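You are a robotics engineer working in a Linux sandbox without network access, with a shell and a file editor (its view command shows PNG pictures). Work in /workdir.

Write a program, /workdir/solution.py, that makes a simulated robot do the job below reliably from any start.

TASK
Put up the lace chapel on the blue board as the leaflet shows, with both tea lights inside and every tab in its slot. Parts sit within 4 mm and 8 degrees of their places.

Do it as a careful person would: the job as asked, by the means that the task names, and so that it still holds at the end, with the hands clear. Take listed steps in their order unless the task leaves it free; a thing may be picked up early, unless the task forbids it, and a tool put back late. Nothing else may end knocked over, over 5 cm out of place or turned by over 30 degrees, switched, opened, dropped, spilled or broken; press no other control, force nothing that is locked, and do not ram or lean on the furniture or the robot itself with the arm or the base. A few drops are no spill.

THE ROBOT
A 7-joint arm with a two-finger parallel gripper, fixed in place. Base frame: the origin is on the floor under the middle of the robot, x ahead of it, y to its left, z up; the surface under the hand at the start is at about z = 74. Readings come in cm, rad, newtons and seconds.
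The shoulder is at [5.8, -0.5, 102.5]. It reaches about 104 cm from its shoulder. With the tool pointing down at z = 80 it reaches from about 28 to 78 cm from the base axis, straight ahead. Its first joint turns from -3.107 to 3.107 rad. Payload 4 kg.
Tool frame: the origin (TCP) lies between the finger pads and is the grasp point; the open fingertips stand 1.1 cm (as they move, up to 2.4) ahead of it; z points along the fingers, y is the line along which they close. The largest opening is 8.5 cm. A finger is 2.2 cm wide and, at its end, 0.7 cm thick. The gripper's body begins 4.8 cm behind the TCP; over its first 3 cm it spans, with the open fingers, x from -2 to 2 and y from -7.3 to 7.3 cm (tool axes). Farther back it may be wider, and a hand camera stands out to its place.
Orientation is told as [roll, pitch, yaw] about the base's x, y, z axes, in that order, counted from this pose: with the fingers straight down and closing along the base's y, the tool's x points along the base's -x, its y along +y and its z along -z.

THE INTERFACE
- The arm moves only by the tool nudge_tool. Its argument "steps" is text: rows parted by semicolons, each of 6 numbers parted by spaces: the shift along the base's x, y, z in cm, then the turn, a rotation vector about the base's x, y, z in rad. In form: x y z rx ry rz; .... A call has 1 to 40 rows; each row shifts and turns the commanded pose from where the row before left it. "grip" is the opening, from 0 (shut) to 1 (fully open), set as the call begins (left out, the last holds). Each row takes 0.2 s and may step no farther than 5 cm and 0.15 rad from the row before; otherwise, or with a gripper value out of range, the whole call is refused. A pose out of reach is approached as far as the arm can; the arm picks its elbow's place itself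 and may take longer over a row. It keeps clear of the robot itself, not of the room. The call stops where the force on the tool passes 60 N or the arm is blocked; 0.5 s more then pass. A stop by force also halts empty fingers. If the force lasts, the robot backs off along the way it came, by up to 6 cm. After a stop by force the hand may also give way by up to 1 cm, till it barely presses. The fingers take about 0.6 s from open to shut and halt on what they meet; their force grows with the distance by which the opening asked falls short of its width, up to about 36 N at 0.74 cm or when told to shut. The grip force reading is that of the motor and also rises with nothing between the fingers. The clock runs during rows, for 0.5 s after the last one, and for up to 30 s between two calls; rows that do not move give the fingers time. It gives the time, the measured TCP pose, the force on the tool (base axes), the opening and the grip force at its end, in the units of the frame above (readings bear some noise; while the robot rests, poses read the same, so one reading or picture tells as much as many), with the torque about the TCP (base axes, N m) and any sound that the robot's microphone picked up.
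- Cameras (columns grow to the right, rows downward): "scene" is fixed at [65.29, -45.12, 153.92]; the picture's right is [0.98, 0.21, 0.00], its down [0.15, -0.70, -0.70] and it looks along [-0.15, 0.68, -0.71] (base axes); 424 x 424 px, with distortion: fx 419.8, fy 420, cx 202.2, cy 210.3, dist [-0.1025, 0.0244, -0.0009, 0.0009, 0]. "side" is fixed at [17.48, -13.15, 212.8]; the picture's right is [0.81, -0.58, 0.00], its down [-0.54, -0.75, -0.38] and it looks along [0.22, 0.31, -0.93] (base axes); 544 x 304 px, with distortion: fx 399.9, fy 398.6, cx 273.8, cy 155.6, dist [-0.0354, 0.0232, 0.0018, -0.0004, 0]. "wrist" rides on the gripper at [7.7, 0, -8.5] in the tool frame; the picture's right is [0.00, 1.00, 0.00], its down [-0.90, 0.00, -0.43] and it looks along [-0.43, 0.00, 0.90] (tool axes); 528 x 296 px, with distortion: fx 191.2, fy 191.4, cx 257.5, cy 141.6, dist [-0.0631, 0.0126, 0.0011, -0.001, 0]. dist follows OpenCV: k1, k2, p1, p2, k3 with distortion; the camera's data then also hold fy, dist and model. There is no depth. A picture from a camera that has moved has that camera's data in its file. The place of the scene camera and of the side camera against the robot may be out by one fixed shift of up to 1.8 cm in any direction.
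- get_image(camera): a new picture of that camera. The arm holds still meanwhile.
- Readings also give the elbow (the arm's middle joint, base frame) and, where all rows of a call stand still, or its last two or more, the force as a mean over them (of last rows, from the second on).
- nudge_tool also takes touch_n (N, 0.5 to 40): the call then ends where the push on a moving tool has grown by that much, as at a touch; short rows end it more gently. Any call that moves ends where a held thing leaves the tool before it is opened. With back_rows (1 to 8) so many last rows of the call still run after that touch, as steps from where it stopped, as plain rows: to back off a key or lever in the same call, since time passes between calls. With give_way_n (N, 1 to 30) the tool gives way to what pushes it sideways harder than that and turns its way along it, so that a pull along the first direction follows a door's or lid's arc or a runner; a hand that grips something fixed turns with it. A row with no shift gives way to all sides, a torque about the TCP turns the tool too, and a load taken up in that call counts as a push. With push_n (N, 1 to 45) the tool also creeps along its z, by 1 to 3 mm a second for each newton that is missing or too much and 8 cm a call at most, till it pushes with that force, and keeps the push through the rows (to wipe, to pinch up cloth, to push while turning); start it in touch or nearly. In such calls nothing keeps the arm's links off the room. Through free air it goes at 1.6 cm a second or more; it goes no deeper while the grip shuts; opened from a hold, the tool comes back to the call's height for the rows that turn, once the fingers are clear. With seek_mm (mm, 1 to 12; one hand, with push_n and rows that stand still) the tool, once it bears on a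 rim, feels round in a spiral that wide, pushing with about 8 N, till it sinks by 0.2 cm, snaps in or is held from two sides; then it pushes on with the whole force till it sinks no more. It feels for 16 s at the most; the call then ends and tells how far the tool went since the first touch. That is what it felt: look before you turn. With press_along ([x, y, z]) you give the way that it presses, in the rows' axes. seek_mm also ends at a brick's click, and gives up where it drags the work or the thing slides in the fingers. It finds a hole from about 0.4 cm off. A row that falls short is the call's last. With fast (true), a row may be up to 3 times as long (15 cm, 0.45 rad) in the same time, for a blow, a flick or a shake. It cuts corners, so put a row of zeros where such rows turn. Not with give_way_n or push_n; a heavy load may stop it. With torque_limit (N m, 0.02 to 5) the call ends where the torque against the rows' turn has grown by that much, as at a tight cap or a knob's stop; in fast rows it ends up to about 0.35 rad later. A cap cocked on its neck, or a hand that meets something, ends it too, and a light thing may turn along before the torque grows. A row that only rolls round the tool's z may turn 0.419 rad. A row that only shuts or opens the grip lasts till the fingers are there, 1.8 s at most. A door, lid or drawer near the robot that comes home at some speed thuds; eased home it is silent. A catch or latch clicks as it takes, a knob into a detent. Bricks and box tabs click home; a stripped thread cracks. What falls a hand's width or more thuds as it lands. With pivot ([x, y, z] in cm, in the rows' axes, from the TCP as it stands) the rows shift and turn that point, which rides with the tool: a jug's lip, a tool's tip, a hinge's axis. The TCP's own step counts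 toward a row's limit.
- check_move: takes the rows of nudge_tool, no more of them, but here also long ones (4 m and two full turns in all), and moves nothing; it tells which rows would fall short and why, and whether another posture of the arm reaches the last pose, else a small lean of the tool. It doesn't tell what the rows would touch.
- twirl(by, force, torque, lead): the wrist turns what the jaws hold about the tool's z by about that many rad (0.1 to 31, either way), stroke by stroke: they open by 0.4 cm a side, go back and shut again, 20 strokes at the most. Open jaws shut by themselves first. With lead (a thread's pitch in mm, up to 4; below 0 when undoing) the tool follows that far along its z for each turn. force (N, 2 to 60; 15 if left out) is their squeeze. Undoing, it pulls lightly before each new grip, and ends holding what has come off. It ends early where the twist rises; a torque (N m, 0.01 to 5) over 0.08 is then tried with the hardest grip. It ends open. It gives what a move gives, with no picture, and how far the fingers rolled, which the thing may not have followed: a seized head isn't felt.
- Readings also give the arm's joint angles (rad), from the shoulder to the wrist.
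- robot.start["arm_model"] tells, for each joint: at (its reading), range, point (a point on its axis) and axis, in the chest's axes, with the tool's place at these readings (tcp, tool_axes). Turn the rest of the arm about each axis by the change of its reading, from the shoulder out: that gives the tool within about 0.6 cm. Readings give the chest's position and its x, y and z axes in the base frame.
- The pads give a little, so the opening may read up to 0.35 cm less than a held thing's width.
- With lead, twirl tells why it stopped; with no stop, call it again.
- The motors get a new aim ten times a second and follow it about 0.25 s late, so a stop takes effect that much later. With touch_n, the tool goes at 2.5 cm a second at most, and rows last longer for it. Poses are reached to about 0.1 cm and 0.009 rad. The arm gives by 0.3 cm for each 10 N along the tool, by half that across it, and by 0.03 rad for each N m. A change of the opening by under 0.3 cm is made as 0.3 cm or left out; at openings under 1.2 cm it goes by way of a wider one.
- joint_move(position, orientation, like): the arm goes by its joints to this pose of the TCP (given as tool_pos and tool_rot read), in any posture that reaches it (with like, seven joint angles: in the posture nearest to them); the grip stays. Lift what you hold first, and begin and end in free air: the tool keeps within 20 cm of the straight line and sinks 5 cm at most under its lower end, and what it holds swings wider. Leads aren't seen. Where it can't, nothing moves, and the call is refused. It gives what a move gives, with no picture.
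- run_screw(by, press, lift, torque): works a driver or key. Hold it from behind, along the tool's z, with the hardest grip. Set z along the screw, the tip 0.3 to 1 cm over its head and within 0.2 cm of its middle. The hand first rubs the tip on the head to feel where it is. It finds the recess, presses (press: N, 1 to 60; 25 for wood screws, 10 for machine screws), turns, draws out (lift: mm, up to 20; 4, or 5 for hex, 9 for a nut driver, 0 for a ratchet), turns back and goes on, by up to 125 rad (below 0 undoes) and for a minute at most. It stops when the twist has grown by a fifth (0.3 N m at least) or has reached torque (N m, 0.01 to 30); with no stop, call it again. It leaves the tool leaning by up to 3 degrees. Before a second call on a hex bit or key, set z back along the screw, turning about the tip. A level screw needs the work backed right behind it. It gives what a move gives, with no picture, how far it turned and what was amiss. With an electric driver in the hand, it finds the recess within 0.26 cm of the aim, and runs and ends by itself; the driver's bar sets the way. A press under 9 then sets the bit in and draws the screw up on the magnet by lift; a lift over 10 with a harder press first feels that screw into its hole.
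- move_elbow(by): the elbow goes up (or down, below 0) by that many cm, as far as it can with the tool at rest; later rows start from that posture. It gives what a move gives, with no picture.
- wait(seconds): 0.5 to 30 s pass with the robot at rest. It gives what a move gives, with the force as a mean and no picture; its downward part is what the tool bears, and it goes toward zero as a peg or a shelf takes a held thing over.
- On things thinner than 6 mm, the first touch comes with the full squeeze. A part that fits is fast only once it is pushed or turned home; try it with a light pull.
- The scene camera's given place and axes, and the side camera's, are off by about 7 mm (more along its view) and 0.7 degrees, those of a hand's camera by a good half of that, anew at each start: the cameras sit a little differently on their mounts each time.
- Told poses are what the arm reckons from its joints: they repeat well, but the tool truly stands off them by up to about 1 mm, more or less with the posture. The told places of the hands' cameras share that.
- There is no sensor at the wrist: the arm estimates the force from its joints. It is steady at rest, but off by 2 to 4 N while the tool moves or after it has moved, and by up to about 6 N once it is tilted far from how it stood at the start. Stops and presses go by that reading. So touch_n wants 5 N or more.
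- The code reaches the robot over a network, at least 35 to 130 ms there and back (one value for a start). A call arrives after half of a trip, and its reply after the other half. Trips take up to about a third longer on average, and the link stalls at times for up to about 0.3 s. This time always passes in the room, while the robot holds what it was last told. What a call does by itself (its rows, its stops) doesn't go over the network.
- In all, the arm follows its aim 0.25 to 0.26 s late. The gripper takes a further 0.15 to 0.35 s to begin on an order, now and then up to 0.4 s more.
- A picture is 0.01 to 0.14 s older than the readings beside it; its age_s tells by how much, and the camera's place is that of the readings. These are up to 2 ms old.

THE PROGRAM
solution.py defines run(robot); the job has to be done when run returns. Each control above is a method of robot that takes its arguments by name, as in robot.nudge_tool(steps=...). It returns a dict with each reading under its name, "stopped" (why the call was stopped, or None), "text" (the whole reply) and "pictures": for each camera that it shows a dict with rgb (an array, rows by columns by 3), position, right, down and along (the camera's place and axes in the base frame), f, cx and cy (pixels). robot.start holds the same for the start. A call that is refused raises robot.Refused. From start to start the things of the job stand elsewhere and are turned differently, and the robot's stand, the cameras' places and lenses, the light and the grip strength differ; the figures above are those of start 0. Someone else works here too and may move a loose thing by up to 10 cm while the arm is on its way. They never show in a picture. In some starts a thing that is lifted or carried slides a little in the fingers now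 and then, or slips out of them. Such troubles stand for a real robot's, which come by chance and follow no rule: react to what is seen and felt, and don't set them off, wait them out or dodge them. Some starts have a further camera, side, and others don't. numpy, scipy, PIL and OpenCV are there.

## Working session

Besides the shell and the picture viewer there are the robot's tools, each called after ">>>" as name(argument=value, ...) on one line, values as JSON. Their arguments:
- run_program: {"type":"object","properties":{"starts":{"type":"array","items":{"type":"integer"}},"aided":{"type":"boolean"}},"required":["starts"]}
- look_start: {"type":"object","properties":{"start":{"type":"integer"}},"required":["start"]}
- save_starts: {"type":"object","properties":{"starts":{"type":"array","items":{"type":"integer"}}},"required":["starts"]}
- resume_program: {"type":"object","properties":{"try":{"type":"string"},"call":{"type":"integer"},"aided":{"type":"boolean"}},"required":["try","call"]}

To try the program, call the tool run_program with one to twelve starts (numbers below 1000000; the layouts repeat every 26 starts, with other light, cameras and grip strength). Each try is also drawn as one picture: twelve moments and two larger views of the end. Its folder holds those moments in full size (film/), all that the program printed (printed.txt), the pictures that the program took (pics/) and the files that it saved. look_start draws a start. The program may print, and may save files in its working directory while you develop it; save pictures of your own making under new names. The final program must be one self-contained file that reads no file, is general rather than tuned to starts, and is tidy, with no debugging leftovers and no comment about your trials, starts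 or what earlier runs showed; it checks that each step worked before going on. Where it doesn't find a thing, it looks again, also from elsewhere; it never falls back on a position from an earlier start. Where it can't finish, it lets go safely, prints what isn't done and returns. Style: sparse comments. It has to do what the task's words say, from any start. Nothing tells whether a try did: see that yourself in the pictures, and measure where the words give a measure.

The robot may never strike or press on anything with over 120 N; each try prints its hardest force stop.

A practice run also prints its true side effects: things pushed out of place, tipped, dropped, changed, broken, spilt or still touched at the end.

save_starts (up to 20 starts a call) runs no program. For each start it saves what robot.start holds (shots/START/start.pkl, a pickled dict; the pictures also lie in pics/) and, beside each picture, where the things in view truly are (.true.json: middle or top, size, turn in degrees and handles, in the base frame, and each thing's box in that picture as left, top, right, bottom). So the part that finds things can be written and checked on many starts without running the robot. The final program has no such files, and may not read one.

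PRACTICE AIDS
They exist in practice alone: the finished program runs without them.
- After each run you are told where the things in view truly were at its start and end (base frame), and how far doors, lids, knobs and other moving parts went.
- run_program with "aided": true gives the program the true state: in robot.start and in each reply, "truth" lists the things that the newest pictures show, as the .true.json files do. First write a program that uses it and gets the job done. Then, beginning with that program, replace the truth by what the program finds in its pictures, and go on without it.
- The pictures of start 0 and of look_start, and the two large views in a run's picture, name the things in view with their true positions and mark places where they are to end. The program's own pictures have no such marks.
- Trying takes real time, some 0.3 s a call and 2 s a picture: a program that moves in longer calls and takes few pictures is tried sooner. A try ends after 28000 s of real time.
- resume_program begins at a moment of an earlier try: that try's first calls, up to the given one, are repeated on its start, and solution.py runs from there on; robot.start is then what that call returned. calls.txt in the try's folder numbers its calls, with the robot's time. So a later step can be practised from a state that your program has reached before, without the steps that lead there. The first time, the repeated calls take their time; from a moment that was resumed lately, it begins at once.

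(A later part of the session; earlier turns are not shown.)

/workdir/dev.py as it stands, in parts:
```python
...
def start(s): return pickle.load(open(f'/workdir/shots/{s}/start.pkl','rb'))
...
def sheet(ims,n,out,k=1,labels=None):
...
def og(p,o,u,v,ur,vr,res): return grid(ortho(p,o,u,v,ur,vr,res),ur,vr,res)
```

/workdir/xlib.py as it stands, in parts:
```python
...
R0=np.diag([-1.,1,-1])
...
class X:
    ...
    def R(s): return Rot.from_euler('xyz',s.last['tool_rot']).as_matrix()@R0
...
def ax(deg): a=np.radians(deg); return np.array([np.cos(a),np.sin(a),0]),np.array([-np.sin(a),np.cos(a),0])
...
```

View /workdir/v/a.png

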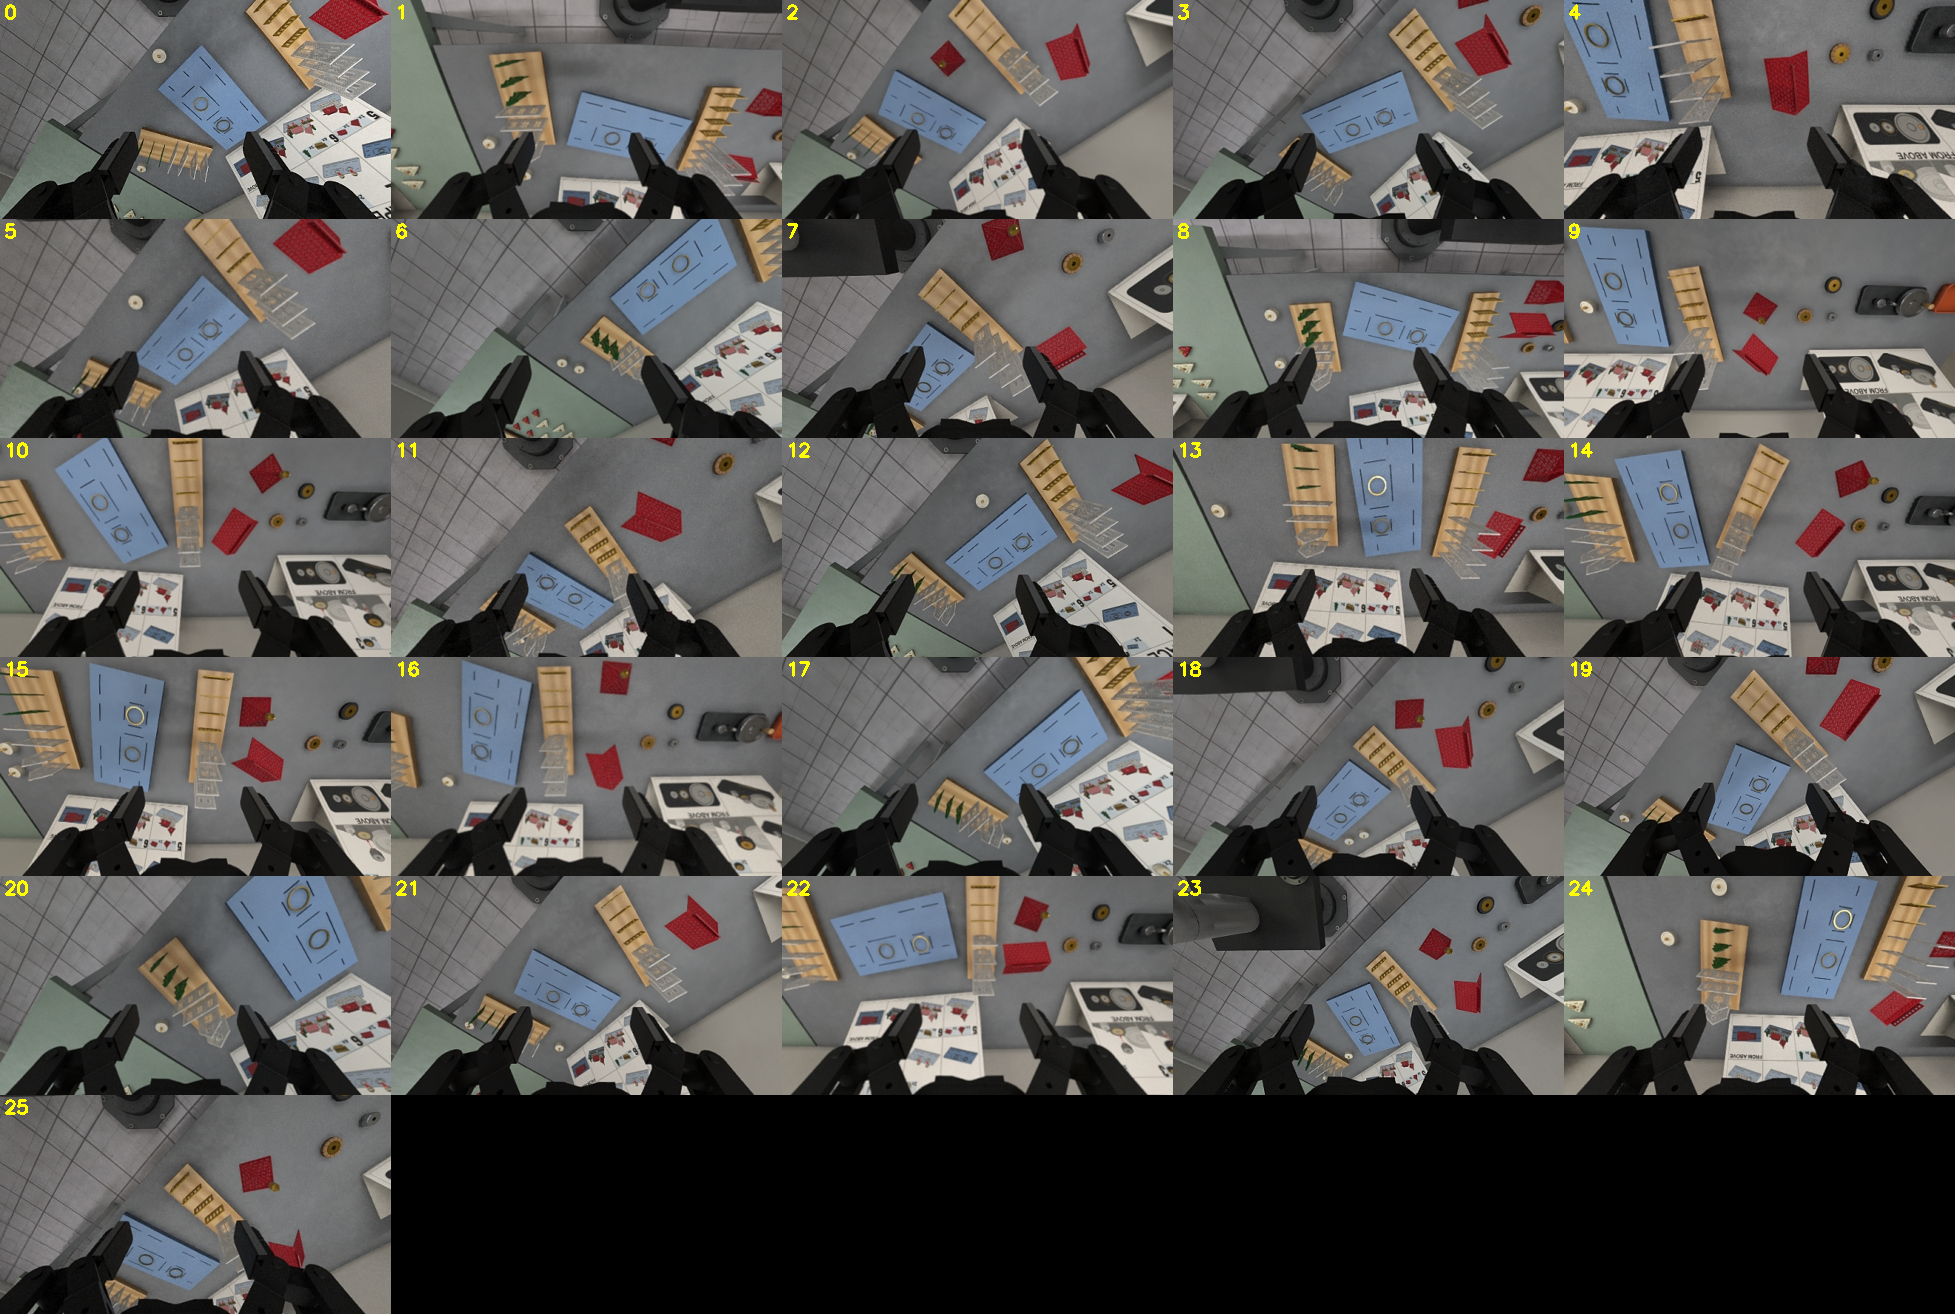

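```bash
cd /workdir && python3 -c "
from dev import *
from xlib import Rot,R0
for s in range(0,26,3):
    st=start(s);p=st['pictures']['wrist'];R=Rot.from_euler('xyz',st['tool_rot']).as_matrix()@R0
    print(s,R.T@(np.array(p['position'])-st['tool_pos']),R.T@p['along'],R.T@p['right'],st['pictures']['scene']['position'])
print(st['arm_model'])
P=pickle.load(open('runs/008_start7/pics.pkl','rb'))
S=[]
for i in (3,14,19,8):
    p=P[i]; R=Rot.from_euler('xyz',p['tool_rot']).as_matrix()@R0; o=np.array(p['tool_pos'])+R[:,0]*.95
    p['rgb']=(255*(p['rgb']/255)**.8).astype(np.uint8)
    S.append(og(p,o,R[:,0],-R[:,2],(-6,6),(-14,1),38))
P=pickle.load(open('runs/007_start7/pics.pkl','rb'))
u,v=ax(36.6)
for p in P[24:40]:
    o=np.array([67.2,9.6,74.6])+11.4*u; c=np.array(p['position'])-o
    if c@u>4: S.append(og(p,o,v,[0,0,1],(-6,6),(0,12),38))
for p in P[40:44]: S.append(og(p,[71.25,-5.2,75.8],[1,0,0],[0,1,0],(-4,4),(-4,4),50))
sheet(S[:8],4,'v/a.png')
"
```

```text
0 [ 7.667 -0.13  -8.425] [-0.43   0.     0.903] [ 0.  1. -0.] [ 65.29 -45.12 153.92]
3 [ 7.62 -0.11 -8.42] [-0.43   0.001  0.903] [ 0.001  1.    -0.001] [120.2  -78.75 197.97]
6 [ 7.63 -0.09 -8.44] [-0.432  0.     0.902] [ 0.  1. -0.] [ 89.18 -27.95 150.93]
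9 [ 7.643 -0.1   -8.425] [-0.43   0.     0.903] [-0.002  1.    -0.001] [  7.38 -96.1  178.1 ]
12 [ 7.63 -0.11 -8.43] [-0.43  -0.     0.903] [0. 1. 0.] [ 80.84 -37.71 158.89]
15 [ 7.65 -0.13 -8.4 ] [-0.43   0.002  0.903] [ 0.001  1.    -0.002] [  3.79 -67.35 158.28]
18 [ 7.654 -0.129 -8.405] [-0.432 -0.     0.902] [0.001 1.    0.001] [ 53.27 -31.93 145.83]
21 [ 7.62 -0.12 -8.41] [-0.432  0.     0.902] [0. 1. 0.] [106.74 -70.88 157.17]
24 [ 7.64  -0.105 -8.42 ] [-0.43  -0.001  0.903] [-0.  1.  0.] [-18.28 -96.92 153.26]
{'at': [-0.31922, 0.4681, 0.49044, 1.29346, -0.21607, 1.43152, -2.34607], 'range': [[-3.05433, 3.05433], [-2.19911, 2.19911], [-3.05433, 3.05433], [0.03491, 2.53073], [-3.05433, 3.05433], [-2.04204, 2.04204], [-3.05433, 3.05433]], 'point': [[6.0, 0.0, -12.84], [5.83, -0.51, 0.0], [14.64, -4.09, 18.78], [24.09, -6.62, 37.41], [38.98, -20.9, 34.39], [46.35, -28.37, 32.93], [46.36, -28.36, 16.18]], 'axis': [[0.0, 0.0, 1.0], [0.3137, 0.9495, 0.0], [-0.4284, 0.1416, -0.8924], [0.6759, 0.7057, -0.2125], [-0.694, 0.7065, 0.1385], [0.7133, 0.7008, -0.0002], [-0.0001, 0.0003, 1.0]], 'slides': [False, False, False, False, False, False, False], 'tcp': [46.36, -28.37, 1.98], 'tool_axes': [[-1.0, -0.0013, -0.0001], [-0.0013, 1.0, -0.0003], [0.0001, -0.0003, -1.0]]}
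```

View /workdir/v/a.png

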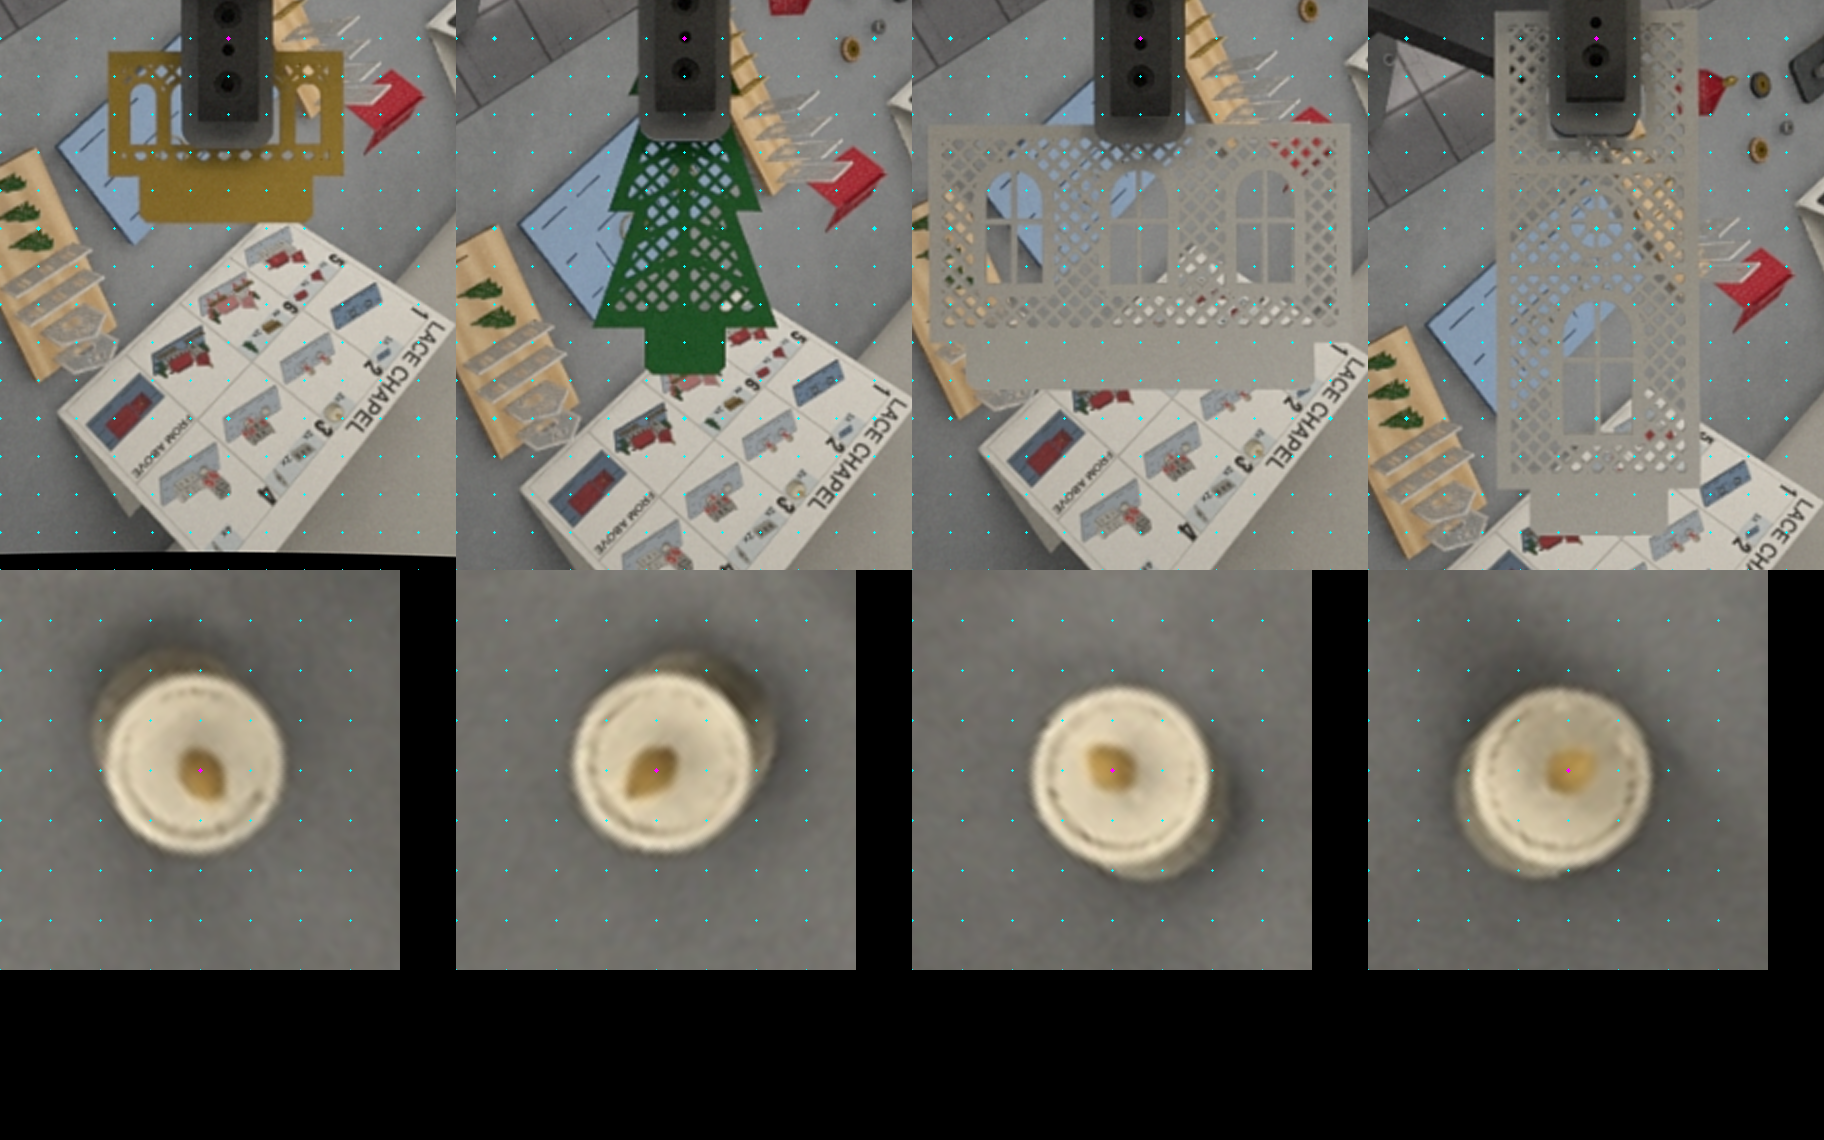

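```bash
mkdir -p /workdir/src && cd /workdir && cat > src/10_model.py <<'EOF'
"""Puts up the lace chapel in the leaflet's order, guided by the wrist camera and by touch. Lengths are in cm."""
from functools import lru_cache
from itertools import product

import cv2
import numpy as np
from numpy.linalg import inv, norm
from scipy import ndimage
from scipy.optimize import least_squares
from scipy.spatial import ConvexHull
from scipy.spatial.transform import Rotation

PI = np.pi
X, Y, Z = np.eye(3)
TABLE = 74.0
DECK = 1.8  # height of the board and the racks
TAB = 1.2
THICK = 0.25

# Right half of each panel's outline as (x, z), from the foot of the tab upward.
PANELS = {
    'fence': [(2.15, 0), (2.15, TAB), (2.9, TAB), (2.9, 4.25)],
    'tall wall': [(1.7, 0), (1.7, TAB), (2.5, TAB), (2.5, 13)],
    'long wall': [(4.3, 0), (4.3, TAB), (5.2, TAB), (5.2, 6.6)],
    'gable': [(2.5, 0), (2.5, TAB), (3.3, TAB), (3.3, 7.2), (0.05, 10.45)],
    'fir': [(1, 0), (1, TAB), (2.3, TAB), (1.27, 4.05), (1.87, 4.05), (0.85, 6.9), (1.35, 6.9), (0.3, 9.2)],
}
HEIGHT = {**{kind: half[-1][1] for kind, half in PANELS.items()}, 'tea light': 3, 'roof': 6.55, 'spire': 9.9}
PLATES = {'board': (16, 8.5), 'narrow rack': (14.8, 4), 'wide rack': (12.9, 6)}
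# What each plate takes where: kind, x, y, quarter turns.
SEATS = {
    'board': [('tea light', -6.8, 2.8, 0), ('tea light', 3.9, 2.8, 0),
              ('long wall', 3.9, 6.4, 0), ('long wall', 3.9, -0.8, 2), ('gable', -1.6, 2.8, 1), ('gable', 9.4, 2.8, 3),
              ('tall wall', -6.8, 5.6, 0), ('tall wall', -9.6, 2.8, 1), ('tall wall', -6.8, 0, 2),
              ('tall wall', -4, 2.8, 3), ('spire', -6.8, 2.8, 0), ('roof', 3.9, 2.8, 0),
              *[('fence', x, -6.2, 2) for x in (-12, -5.6, 5.6, 12)],
              ('fir', -13.4, 4.5, 0), ('fir', 13.4, 5.5, 0), ('fir', 13.4, -0.5, 2)],
    'narrow rack': [(kind, 3.8 * (i - 3.5), 0, 1) for i, kind in enumerate(['fence'] * 4 + ['tall wall'] * 4)],
    'wide rack': [(kind, 3.8 * (i - 3), 0, 1) for i, kind in enumerate(['fir'] * 3 + ['long wall'] * 2 + ['gable'] * 2)],
}
SEAT_HEIGHT = {'tea light': DECK, 'roof': 6.55, 'spire': 12.8}
STEPS = [('tea light',), ('long wall', 'gable'), ('tall wall',), ('spire', 'roof'), ('fence', 'fir')]


class Trouble(Exception):
    pass


def shift(v):
    T = np.eye(4)
    T[:3, 3] = v
    return T


def turn(v):
    T = np.eye(4)
    T[:3, :3] = Rotation.from_rotvec(v).as_matrix()
    return T


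def flat(x, y, yaw, z=0.0):
    return shift([x, y, z]) @ turn(yaw * Z)


def carry(T, points):
    return np.asarray(points, float) @ T[:3, :3].T + T[:3, 3]


def unit(v):
    return v / (norm(v, axis=-1, keepdims=True) + 1e-12)


def wrap(angle):
    return (angle + PI) % (2 * PI) - PI


def gap(A, B):
    """Shift and rotation vector, in the base's axes, that lead from pose A to pose B."""
    return np.r_[B[:3, 3] - A[:3, 3], Rotation.from_matrix(B[:3, :3] @ A[:3, :3].T).as_rotvec()]


def moved(T, step):
    T = T.copy()
    T[:3, :3] = Rotation.from_rotvec(step[3:]).as_matrix() @ T[:3, :3]
    T[:3, 3] += step[:3]
    return T


def raised(T, by):
    return shift(by * Z) @ T


def dotted(corners, spacing, closed=True, trim=0.0):
    """Points along a chain of straight edges, and the direction of the edge at each."""
    corners = np.asarray(corners, float)
    points, tangents = [], []
    for a, b in zip(corners, np.roll(corners, -1, 0) if closed else corners[1:]):
        length = norm(b - a) - 2 * trim
        if length > 0:
            count = int(np.ceil(length / spacing)) + 1
            points += [a + unit(b - a) * (trim + s) for s in np.linspace(0, length, count)]
            tangents += [unit(b - a)] * count
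    return np.reshape(points, (-1, 3)), np.reshape(tangents, (-1, 3))


def rectangle(x, y, z):
    return np.array([(x, -y, z), (x, y, z), (-x, y, z), (-x, -y, z)], float)


def circle(radius, z, count=16):
    a = np.arange(count) * 2 * PI / count
    return np.c_[radius * np.cos(a), radius * np.sin(a), np.full(count, z)]


def outline(kind):
    half = PANELS[kind]
    return np.array([(x, 0, z) for x, z in half] + [(-x, 0, z) for x, z in half[::-1]], float)


def on_leaflet(points):
    """From the plane of the sheet, about its middle, to the frame of its stand; it leans back toward +y."""
    return carry(shift([0, 7.2, 15.5]) @ turn(np.radians(61) * X), points)


@lru_cache(None)
def pieces(kind):
    """The convex pieces of a red part."""
    if kind == 'spire':
        return [np.r_[rectangle(3.6, 3.6, 0.1), rectangle(0.25, 0.25, 6.9)]]
    slopes = [np.array([(6.4, 0, 4.9), (6.4, y, 0.15), (-6.4, y, 0.15), (-6.4, 0, 4.9)]) for y in (-4.75, 4.75)]
    return slopes + [np.array([(5, 0, 4.9), (5, 0, 6.55), (-5, 0, 6.55), (-5, 0, 4.9)])]


@lru_cache(None)
def cloud(kind):
    """Points on a thing's surface, to keep the hand away from."""
    if kind in PANELS:
        rim = dotted(outline(kind), 0.4)[0]
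        return np.concatenate([rim, rim[::2] * [0.66, 1, 1], rim[::2] * [0.33, 1, 1], rim[::2] * [0, 1, 1]])
    if kind in PLATES:
        x, y = PLATES[kind]
        loops = [rectangle(x - d, y - d, DECK) for d in np.arange(0, y, 1.5)] + [rectangle(x, y, 0.6)]
        return np.concatenate([dotted(loop, 1)[0] for loop in loops])
    if kind == 'leaflet':
        loops = [rectangle(20.5, 12.5 * s, 28.5 * (1 - s)) + (14.4 - 3.3 * s) * Y for s in np.linspace(0.01, 1, 20)]
        return np.concatenate([dotted(loop, 1.5)[0] for loop in loops])
    if kind == 'tea light':
        return np.r_[circle(1.8, 0), circle(1.8, 1.8), [3 * Z]]
    if kind == 'roof':
        loops = [rectangle(6.4, 4.9 - z, z) for z in np.arange(0.1, 4.9, 0.6)] + [pieces(kind)[2]]
    else:
        loops = [rectangle(*[max(3.6 - z / 2, 0.7)] * 2, z) for z in np.linspace(0, 9.9, 12)]
    return np.concatenate([dotted(loop, 0.6)[0] for loop in loops])


class Thing:
    """A part, a plate or a seat; its pose is told against a base, on which it rides, or else against the room."""

    def __init__(self, kind, local, base=None):
        self.kind, self.local, self.base = kind, local, base
        self.seats = [Thing(k, flat(x, y, quarters * PI / 2, SEAT_HEIGHT.get(k, DECK - TAB)), self)
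                      for k, x, y, quarters in SEATS.get(kind, [])]

    @property
    def pose(self):
        return self.base.pose @ self.local if self.base else self.local

    @property
    def root(self):
        return self.base.root if self.base else self


# ---------------------------------------------------------------- the hand and the arm

SHOULDER = np.array([6.0, 0.0, 102.48])
UPPER_ARM, FOREARM, WRIST = 42.08, 31.43, 30.95
DOWN = turn(PI * Y)
CAMERA = np.array([7.63, -0.1, -8.42])


def tip_length(opening):
    return np.sqrt(5.75 ** 2 - (opening / 2 - 0.56) ** 2) - 3.33


def solid(*levels):
    """Corners of a convex body, from (z, least x, most x, least y, most y) at each of its levels."""
    return np.array([(x, y, z) for z, x0, x1, y0, y1 in levels for x in (x0, x1) for y in (y0, y1)], float)


def finger_solids(opening):
    h, tip = opening / 2, tip_length(opening)
    swing = np.arccos((h - 0.56) / 5.75) - 0.991
    y, z = 3.06 + 3.17 * np.cos(swing), 3.17 * np.sin(swing) - 8.37
    return [solid((tip, -1.1, 1.1, h, h + 0.7), (tip - 1, -1.1, 1.1, h, h + 0.7)),
            solid((tip - 0.6, -1.1, 1.1, h, h + 1.25), (tip - 4.2, -1.1, 1.1, h, h + 1.45)),
            solid((tip - 4, -1.35, 1.35, h, h + 1.5), (tip - 6.2, -1.95, 1.95, 0.7 * h, 0.7 * h + 1.8),
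                  (-8.7, -1.95, 1.95, 0, 2)),
            solid((tip - 4.4, -0.7, 0.7, h, h + 2.8), (z + 0.3, -0.7, 0.7, 0, y + 0.75),
                  (z - 0.8, -0.7, 0.7, 0, y + 0.75))]


@lru_cache(None)
def hand_field(opening):
    """Distance to the hand on a grid in the tool's frame, for y >= 0."""
    barrel = np.r_[circle(3.9, -10.7), circle(4.3, -36)]
    bodies = finger_solids(opening) + [
        barrel, solid((-4.9, -1.5, 1.5, -2.2, 2.2), (-8.8, -2.6, 2.6, -4.4, 4.4), (-10.7, -3, 3, -3.9, 3.9)),
        solid((-8.7, -5.6, 0, -1.8, 1.8), (-12.5, -5.6, 0, -1.8, 1.8)),
        solid((-8.5, 7, 10, -2.2, 2.2), (-13, 3, 10.4, -2.2, 2.2)),
        solid((-14.4, 0, 8.5, -5, 5), (-17.7, 0, 8.5, -5, 5))]
    origin, cell = np.array([-10, 0, -36]), 0.2
    free = np.ones((126, 60, 216), bool)
    for body in bodies:
        low = np.maximum(0, (body.min(0) - origin) // cell).astype(int)
        high = ((body.max(0) - origin) // cell + 2).astype(int)
        index = np.mgrid[tuple(map(slice, low, high))].reshape(3, -1).T
        planes = ConvexHull(body).equations
        inside = ((origin + cell * index) @ planes[:, :3].T + planes[:, 3]).max(1) < cell / 2
        free[tuple(index[inside].T)] = False
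    field = ndimage.distance_transform_edt(free, cell) - ndimage.distance_transform_edt(~free, cell)
    return np.minimum(field, 4).astype(np.float32), origin, cell


def clearance(T, opening, points):
    field, origin, cell = hand_field(opening)
    local = (points - T[:3, 3]) @ T[:3, :3]
    local[:, 1] = abs(local[:, 1])
    index = np.rint((local - origin) / cell).astype(int)
    index = index[((index >= 0) & (index < field.shape)).all(1)]
    return field[tuple(index.T)].min(initial=4)


def joints(T):
    """Joint angles with the elbow up, and the distance from shoulder to wrist."""
    wrist = T[:3, 3] - WRIST * T[:3, 2] - SHOULDER
    span = np.clip(norm(wrist), 12, UPPER_ARM + FOREARM - 0.01)
    base = np.arctan2(wrist[1], wrist[0])
    elbow = PI - np.arccos((UPPER_ARM ** 2 + FOREARM ** 2 - span ** 2) / (2 * UPPER_ARM * FOREARM))
    lift = np.arctan2(norm(wrist[:2]), wrist[2]) - np.arccos((UPPER_ARM ** 2 + span ** 2 - FOREARM ** 2)
                                                             / (2 * UPPER_ARM * span))
    R = (turn(base * Z) @ turn((lift + elbow) * Y)).T @ T
    hand = np.arctan2(R[1, 2], R[0, 2]), np.arccos(np.clip(R[2, 2], -1, 1)), np.arctan2(-R[2, 1], R[2, 0])
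    return np.array([base, lift, elbow, *hand]), norm(wrist)


def tool_at(q):
    return (shift(SHOULDER) @ turn(q[0] * Z) @ turn(q[1] * Y) @ shift(UPPER_ARM * Z) @ turn(q[2] * Y)
            @ shift(FOREARM * Z) @ turn(q[3] * Z) @ turn(q[4] * Y) @ turn((q[5] + PI) * Z) @ shift(WRIST * Z))


def strain(T):
    """Above 0 where a pose lies at the edge of what the arm can take."""
    q, span = joints(T)
    return max(span - 72.3, 26 - span, 20 * (q[4] - 1.95), 20 * (0.25 - q[4]), 10 * (abs(q[3]) - 1.9),
               10 * (abs(q[5]) - 2.75))
EOF
cat > src/20_vision.py <<'EOF'


# ---------------------------------------------------------------- seeing

def ramp(value, low, high):
    return np.clip((value - low) / (high - low), 0, 1)


def balanced(rgb):
    """The picture, scaled so that the commonest grey reads 1."""
    pixels = cv2.blur(rgb, (5, 5))[::3, ::3].reshape(-1, 3)
    pixels = pixels[pixels.mean(1) >= min(55, pixels.mean())]
    tints, tint, level = pixels / (pixels.mean(1, keepdims=True) + 1e-3), np.ones(3), pixels.mean() + 1
    for radius in (0.14, 0.1, 0.07, 0.05):
        near = norm(tints - tint, axis=1) < radius
        if near.sum() > 200:
            tint, level = np.median(tints[near], 0), np.median(pixels[near].mean(1))
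    return (rgb / tint / level).astype(np.float32)


class View:
    def __init__(self, picture, opening, mount):
        self.lens = picture
        self.told = shift(picture['position'])
        axes = np.array([picture['right'], picture['down'], picture['along']], float).T
        self.told[:3, :3] = Rotation.from_matrix(axes).as_matrix()
        self.pose = self.told @ mount
        r, g, b = np.moveaxis(balanced(np.asarray(picture['rgb'], np.float32)), -1, 0)
        total = r + g + b + 0.1
        light, warm, rosy = total / 3, (r - b) / total, (r - g) / total
        yellow = ramp(warm, 0.07, 0.11) * ramp(rosy, 0.01, 0.03) * ramp(rosy, 0.2, 0.15)
        plain = ramp(abs(rosy), 0.05, 0.035) * ramp(warm, -0.06, -0.04)
        self.layers = {
            'r': r, 'b': b, 'light': light,
            'blue': ramp(warm, -0.05, -0.09), 'red': ramp(rosy - 2 * abs(g - b) / total, 0.04, 0.25),
            'green': ramp(rosy, -0.06, -0.12) * ramp((g - b) / total, 0.04, 0.1),
            'yellow': yellow, 'gold': yellow * ramp(warm, 0.21, 0.27),
            'pale': plain * ramp(warm, 0.13, 0.1) * ramp(light, 1.15, 1.55),
            'grey': plain * ramp(warm, 0.06, 0.03) * ramp(light, 1.45, 1.2) * ramp(light, 0.35, 0.5)}
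        self.layers['red'] = cv2.morphologyEx(self.layers['red'], cv2.MORPH_CLOSE, np.ones((5, 5), np.uint8))
        tool = self.told @ turn(-PI / 2 * Z) @ turn(0.445 * Y) @ shift(-CAMERA)
        fingers = [carry(tool, body * [1, side, 1]) for body in finger_solids(opening) for side in (1, -1)]
        self.hidden = cv2.dilate(self.draw(fingers), np.ones((9, 9), np.uint8)) > 0

    def project(self, points):
        local = (points - self.pose[:3, 3]) @ self.pose[:3, :3]
        x, y = np.moveaxis(np.clip(local[..., :2] / np.maximum(local[..., 2:], 1e-3), -3, 3), -1, 0)
        lens = self.lens
        k1, k2, p1, p2, k3 = lens.get('dist', [0] * 5)
        rr = x * x + y * y
        gain = 1 + rr * (k1 + rr * (k2 + rr * k3))
        return np.stack([(x * gain + 2 * p1 * x * y + p2 * (rr + 2 * x * x)) * lens['f'] + lens['cx'],
                         (y * gain + p1 * (rr + 2 * y * y) + 2 * p2 * x * y) * lens.get('fy', lens['f']) + lens['cy']], -1)

    def draw(self, bodies):
        mask = np.zeros(self.layers['light'].shape, np.uint8)
        for body in bodies:
            cv2.fillConvexPoly(mask, cv2.convexHull(np.rint(self.project(body) * 8).astype(np.int32)), 1, shift=3)
        return mask

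    def read(self, layer, points):
        """A layer's values where these points show; nan outside the picture and behind the fingers."""
        uv = self.project(points)
        image = np.where(self.hidden, np.nan, self.layers[layer]) if isinstance(layer, str) else layer.astype(float)
        return ndimage.map_coordinates(image, [uv[..., 1], uv[..., 0]], order=1, cval=np.nan)


@lru_cache(None)
def template(kind):
    """Groups of (layer, weight, points) that tell how a thing looks."""
    if kind in PLATES:
        x, y = PLATES[kind]
        colour = 'blue' if kind == 'board' else 'yellow'
        ring = [dotted(rectangle(x + d, y + d, DECK), 2.5)[0] for d in (-0.6, -2.5, 1.2)]
        groups = [(colour, 0.7, ring[0]), (colour, 0.3, ring[1]), (colour, -0.7, ring[2])]
        for name, layer, z in (('fence', 'gold', 3.2), ('fir', 'green', 4.5)):
            spots = [(sx, d, z) for k, sx, _, _ in SEATS[kind] if k == name and kind != 'board' for d in (-0.7, 0.7)]
            if spots:
                groups += [(layer, 0.3, np.array(spots)), (layer, -0.3, np.array(spots) * [-1, 1, 1])]
        return groups
    if kind == 'leaflet':
        def frame(x, y):
            return on_leaflet(np.array([(a * x, b * y, 0) for a, b in product(np.linspace(-1, 1, 9), repeat=2)
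                                        if max(abs(a), abs(b)) == 1]))
        return [('pale', 1, frame(19.8, 14.2)), ('pale', -0.7, frame(22, 16.4))]
    if kind == 'tea light':
        return [('pale', 0.7, circle(1.25, 1.8, 8)), ('pale', -0.7, circle(2.9, 1.8, 12)),
                ('grey', 0.3, circle(3.2, 1.8, 12))]
    if kind == 'roof':
        inner = np.r_[dotted(rectangle(5.9, 4.3, 0.6), 3)[0], dotted(rectangle(5.9, 0.9, 4), 4)[0]]
        outer = np.r_[dotted(rectangle(7.3, 5.6, 0.6), 3)[0], rectangle(7.3, 3, 4)]
    else:
        inner = np.r_[dotted(rectangle(2.9, 2.9, 0.6), 2)[0], rectangle(1.2, 1.2, 4)]
        outer = np.r_[dotted(rectangle(4.2, 4.2, 0.6), 2)[0], dotted(rectangle(3.3, 3.3, 4), 3.3)[0]]
    return [('red', 1, inner), ('red', -0.8, outer)]


def search(views, groups, centre, span, cell, yaws, z=TABLE):
    """Matches a template all over a square; gives the best score, its yaw and the place of every cell."""
    pad = int(max(norm(points[:, :2], axis=1).max() for _, _, points in groups) / cell) + 2
    n = int(span / cell)
    grid = np.stack(np.meshgrid(*[np.arange(-n - pad, n + pad + 1) * cell] * 2, [0], indexing='ij'), -1)[:, :, 0]
    grid += [centre[0], centre[1], z]

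    @lru_cache(None)
    def plane(layer, height):
        values = np.array([view.read(layer, grid + height * Z) for view in views])
        mean = (np.nansum(values, 0) + 0.003) / (np.isfinite(values).sum(0) + 0.01)
        return mean.astype(np.float32)

    scores = np.zeros((len(yaws), 2 * n + 1, 2 * n + 1), np.float32)
    for score, yaw in zip(scores, yaws):
        for layer, weight, points in groups:
            cells = np.rint(carry(turn(yaw * Z), points)[:, :2] / cell).astype(int) + pad
            score += weight / len(points) * sum(plane(layer, round(height, 1))[i:i + 2 * n + 1, j:j + 2 * n + 1]
                                                for (i, j), height in zip(cells, points[:, 2]))
    return scores.max(0), np.asarray(yaws)[scores.argmax(0)], grid[pad:-pad, pad:-pad]


def detect(views, kind, centre, span, count=1, z=TABLE):
    """The best few (score, pose) of a kind of thing in a square."""
    period = {'tea light': 0.01, 'spire': PI / 2, 'roof': PI, 'board': PI}.get(kind, 2 * PI)
    cell = 0.5 if kind in ('tea light', 'spire') else 1
    scores, yaws, grid = search(views, template(kind), centre, span, cell, np.arange(0, period, 0.07), z)
    found = []
    for _ in range(count):
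        best = np.unravel_index(scores.argmax(), scores.shape)
        scores[norm(grid - grid[best], axis=-1) < (30 if kind == 'leaflet' else 3)] = -1
        fine, yaw, place = search(views, template(kind), grid[best], 1.5, cell / 3,
                                  yaws[best] + np.linspace(-0.06, 0.06, 7), z)
        best = np.unravel_index(fine.argmax(), fine.shape)
        found.append((float(fine[best]), flat(*place[best][:2], yaw[best], z)))
    return sorted(found, key=lambda item: -item[0])


class Marks:
    """Points of a thing's edges, and the rays along which one view saw them."""

    def __init__(self, view, points, tangents, seen, good, weight=1.0):
        self.view, self.points, self.tangents = view, points[good], tangents[good]
        self.rays = unit(carry(inv(view.pose), seen[good]))
        self.weights = np.full(good.sum(), weight)

    def misfit(self, T, camera=None):
        camera = inv(T) @ (self.view.pose if camera is None else camera)
        normals = unit(np.cross(self.rays @ camera[:3, :3].T, self.tangents))
        return ((self.points - camera[:3, 3]) * normals).sum(1)


def profiles(view, layer, points, tangents, across, offsets, length=0.3):
    grid = (points[:, None, None] + across[:, None, None] * offsets[:, None, None]
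            + tangents[:, None, None] * np.linspace(-length, length, 5)[:, None])
    return view.read(layer, grid).mean(-1)


def edge_marks(view, T, points, tangents, across, reach, layer, gate, weight=1.0):
    """Finds where a layer falls most steeply on the way out across each edge point."""
    spots, along, across = carry(T, points), tangents @ T[:3, :3].T, across @ T[:3, :3].T
    offsets = np.arange(-reach - 0.3, reach + 0.31, 0.04)
    values = profiles(view, layer, spots, along, across, offsets, 0.2)
    whole = np.isfinite(values).all(1)
    values = np.nan_to_num(values)
    fall = -ndimage.gaussian_filter1d(values, 1.5, order=1, mode='nearest')
    rows, k = np.arange(len(points)), fall[:, 7:-7].argmax(1) + 7
    before, peak, after = fall[rows, k - 1], fall[rows, k], fall[rows, k + 1]
    offset = offsets[k] + 0.02 * np.clip((after - before) / (2 * peak - before - after + 1e-9), -1, 1)
    seen = spots + across * offset[:, None]
    good = (whole & (peak >= np.maximum(before, after)) & (values[rows, k + 6] < 0.85 * values[rows, k - 6])
            & (view.read(gate, seen - 0.35 * across) > 0.5))
    return Marks(view, points, tangents, seen, good, weight)


def slot_marks(view, T, seats, reach, layer='b', gate='blue'):
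    """Finds the middle lines of a plate's empty slots."""
    lines = [dotted(carry(seat.local, [(side * PANELS[seat.kind][0][0], 0, TAB) for side in (-1, 1)]), 0.6, False, 0.5)
             for seat in seats]
    points, tangents = map(np.concatenate, zip(*lines))
    spots, along = carry(T, points), tangents @ T[:3, :3].T
    across = np.cross(along, Z)
    offsets = np.linspace(-reach - 0.3, reach + 0.3, 45)
    values = profiles(view, layer, spots, along, across, offsets)
    dark = np.nan_to_num(1 - values / (np.linspace(values[:, :3].mean(1), values[:, -3:].mean(1), 45).T + 1e-6))
    depth = dark.max(1)
    weights = np.clip(dark - 0.3 * depth[:, None], 1e-9, None)
    seen = spots + across * (weights @ offsets / weights.sum(1))[:, None]
    sides = profiles(view, gate, spots, along, across, offsets[[0, -1]])
    return Marks(view, points, tangents, seen, np.isfinite(values).all(1) & (depth > 0.25) & (sides > 0.5).all(1))


def silhouette_marks(view, T, kind, reach):
    bodies = pieces(kind)
    hulls = [body[cv2.convexHull(view.project(carry(T, body)).astype(np.float32), returnPoints=False)[:, 0]]
             for body in bodies]
    points, tangents = map(np.concatenate, zip(*[dotted(hull, 0.6, trim=0.4) for hull in hulls]))
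    across = unit(np.cross(tangents, points - (inv(T) @ view.pose)[:3, 3]))
    rim = view.read(view.draw([carry(T, body) for body in bodies]), carry(T, points + 0.3 * across)) < 0.5
    return edge_marks(view, T, points[rim], tangents[rim], across[rim], reach, 'red', 'red')


def find_marks(view, kind, T, reach, slots=()):
    if kind in ('roof', 'spire'):
        return [silhouette_marks(view, T, kind, reach)]
    if kind == 'tea light':
        outward = circle(1, 0, 32)
        return [edge_marks(view, T, circle(1.8, 1.8, 32), np.cross(Z, outward), outward, reach, 'r', 'light')]
    points, tangents = dotted(rectangle(*PLATES[kind], DECK), 0.7, trim=0.6)
    colours = ('b', 'blue') if kind == 'board' else ('r', 'yellow')
    marks = [edge_marks(view, T, points, tangents, np.cross(tangents, Z), reach, *colours, 0.3)]
    return marks + ([slot_marks(view, T, slots, min(reach, 0.6), *colours)] if slots else [])


def refine(views, kind, T, slots=(), focus=None, reaches=(0.9, 0.5, 0.25)):
    """Fits a thing's place and yaw to its edges; also gives how many edge points agree, in its least sure direction."""
    for reach in reaches:
        marks = [m for view in views for m in find_marks(view, kind, T, reach, slots)]
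        weights = np.concatenate([m.weights if focus is None else m.weights / (1 + norm(m.points - focus, axis=1) / 4)
                                  for m in marks])

        def misfit(x):
            return np.concatenate([m.misfit(T @ flat(*x)) for m in marks])

        x = np.zeros(3)
        for scale in np.geomspace(reach, reach / 4, 6):
            error = misfit(x)
            trust = weights / np.sqrt(1 + (error / scale) ** 4)
            slope = np.array([(misfit(x + 1e-4 * e) - error) / 1e-4 * trust for e in np.eye(3)])
            x -= np.linalg.solve(slope @ slope.T + np.diag([1e-3, 1e-3, 1]), slope @ (error * trust))
            x[2] *= kind != 'tea light'
        agree = np.concatenate([m.tangents for m in marks])[abs(misfit(x)) < 0.15, :2]
        T = T @ flat(*x)
    return T, np.linalg.eigvalsh(agree.T @ agree)[0]


def calibrate(views, T, slots):
    """Fits the camera's error on its mount, and the board's pose, to views of the board's slots."""
    x = np.zeros(9)

    def mount(x):
        return shift(x[3:6]) @ turn(x[6:])

    for reach in (0.3, 0.25):
        marks = []
        for view in views:
            view.pose = view.told @ mount(x)
            marks.append(slot_marks(view, refine([view], 'board', T @ flat(*x[:3]), slots)[0], slots, reach))
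        fit = least_squares(lambda x: np.concatenate([m.misfit(T @ flat(*x[:3]), m.view.told @ mount(x)) for m in marks]
                                                     + [x[3:6] / 20, x[6:] * 2]), x, loss='soft_l1', f_scale=0.03)
        x = fit.x
    return mount(x), T @ flat(*x[:3]), np.median(abs(fit.fun))
EOF
cat > lib.py <<'EOF'
import glob,time,pickle,json,sys
exec(compile(''.join(open(f).read() for f in sorted(glob.glob('/workdir/src/[0-8]*.py'))),'solution_src','exec'))
from dev import sheet,truth,start,loadpic
np.set_printoptions(precision=3,suppress=True,linewidth=200)
def xyt(T): return np.r_[T[:2,3],np.degrees(np.arctan2(T[1,0],T[0,0]))].round(2)
def overlay(view,items,k=2):
    im=cv2.resize(np.ascontiguousarray(view.lens['rgb']),None,fx=k,fy=k,interpolation=cv2.INTER_CUBIC)
    for kind,T in items:
        L=[rectangle(*PLATES[kind],DECK),np.array([[0,0,DECK],[5,0,DECK]])] if kind in PLATES else [on_leaflet(rectangle(20.5,14.85,0)),rectangle(20.5,12.5,0)+11.1*Y] if kind=='leaflet' else [circle(1.8,1.8)] if kind=='tea light' else [outline(kind)] if kind in PANELS else pieces(kind)
        for l in L:
            uv=(view.project(carry(T,dotted(l,1)[0]))+.5)*k-.5
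            cv2.polylines(im,[np.rint(uv*8).astype(np.int32)],True,(0,255,0),1,cv2.LINE_AA,3)
    c=cv2.findContours(cv2.resize(view.hidden.astype(np.uint8),None,fx=k,fy=k),cv2.RETR_LIST,cv2.CHAIN_APPROX_NONE)[0]; cv2.drawContours(im,c,-1,(255,0,255),1)
    return im
EOF
cat > t1.py <<'EOF'
from lib import *
S=[]
for s in (0,2,3,4):
    V=[View(p,8.5,np.eye(4)) for p in pickle.load(open(f'runs/010_start{s}/pics.pkl','rb'))[:4]]; items=[]
    for kind,n in (('board',1),('narrow rack',1),('wide rack',1),('roof',1),('spire',2),('tea light',4),('leaflet',3)):
        t=time.time(); f=detect(V,kind,(45,0),90,n); o=[]
        for sc,T in f:
            q=0
            if kind!='leaflet': T,q=refine(V,kind,T)
            items.append((kind,T)); o.append('%.2f %s %.0f'%(sc,xyt(T),q))
        print(s,kind,'%.1fs'%(time.time()-t),' | '.join(o))
    S+=[overlay(v,items,1.2) for v in (V[:3] if s<4 else V[1:])]
sheet(S,3,'v/a.png')
EOF
python3 t1.py
```

```text
Traceback (most recent call last):
  File "/workdir/t1.py", line 6, in <module>
    t=time.time(); f=detect(V,kind,(45,0),90,n); o=[]
                     ~~~~~~^^^^^^^^^^^^^^^^^^^^
  File "solution_src", line 379, in detect
  File "solution_src", line 358, in search
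numpy._core._exceptions._UFuncOutputCastingError: Cannot cast ufunc 'add' output from dtype('float64') to dtype('int64') with casting rule 'same_kind'
```

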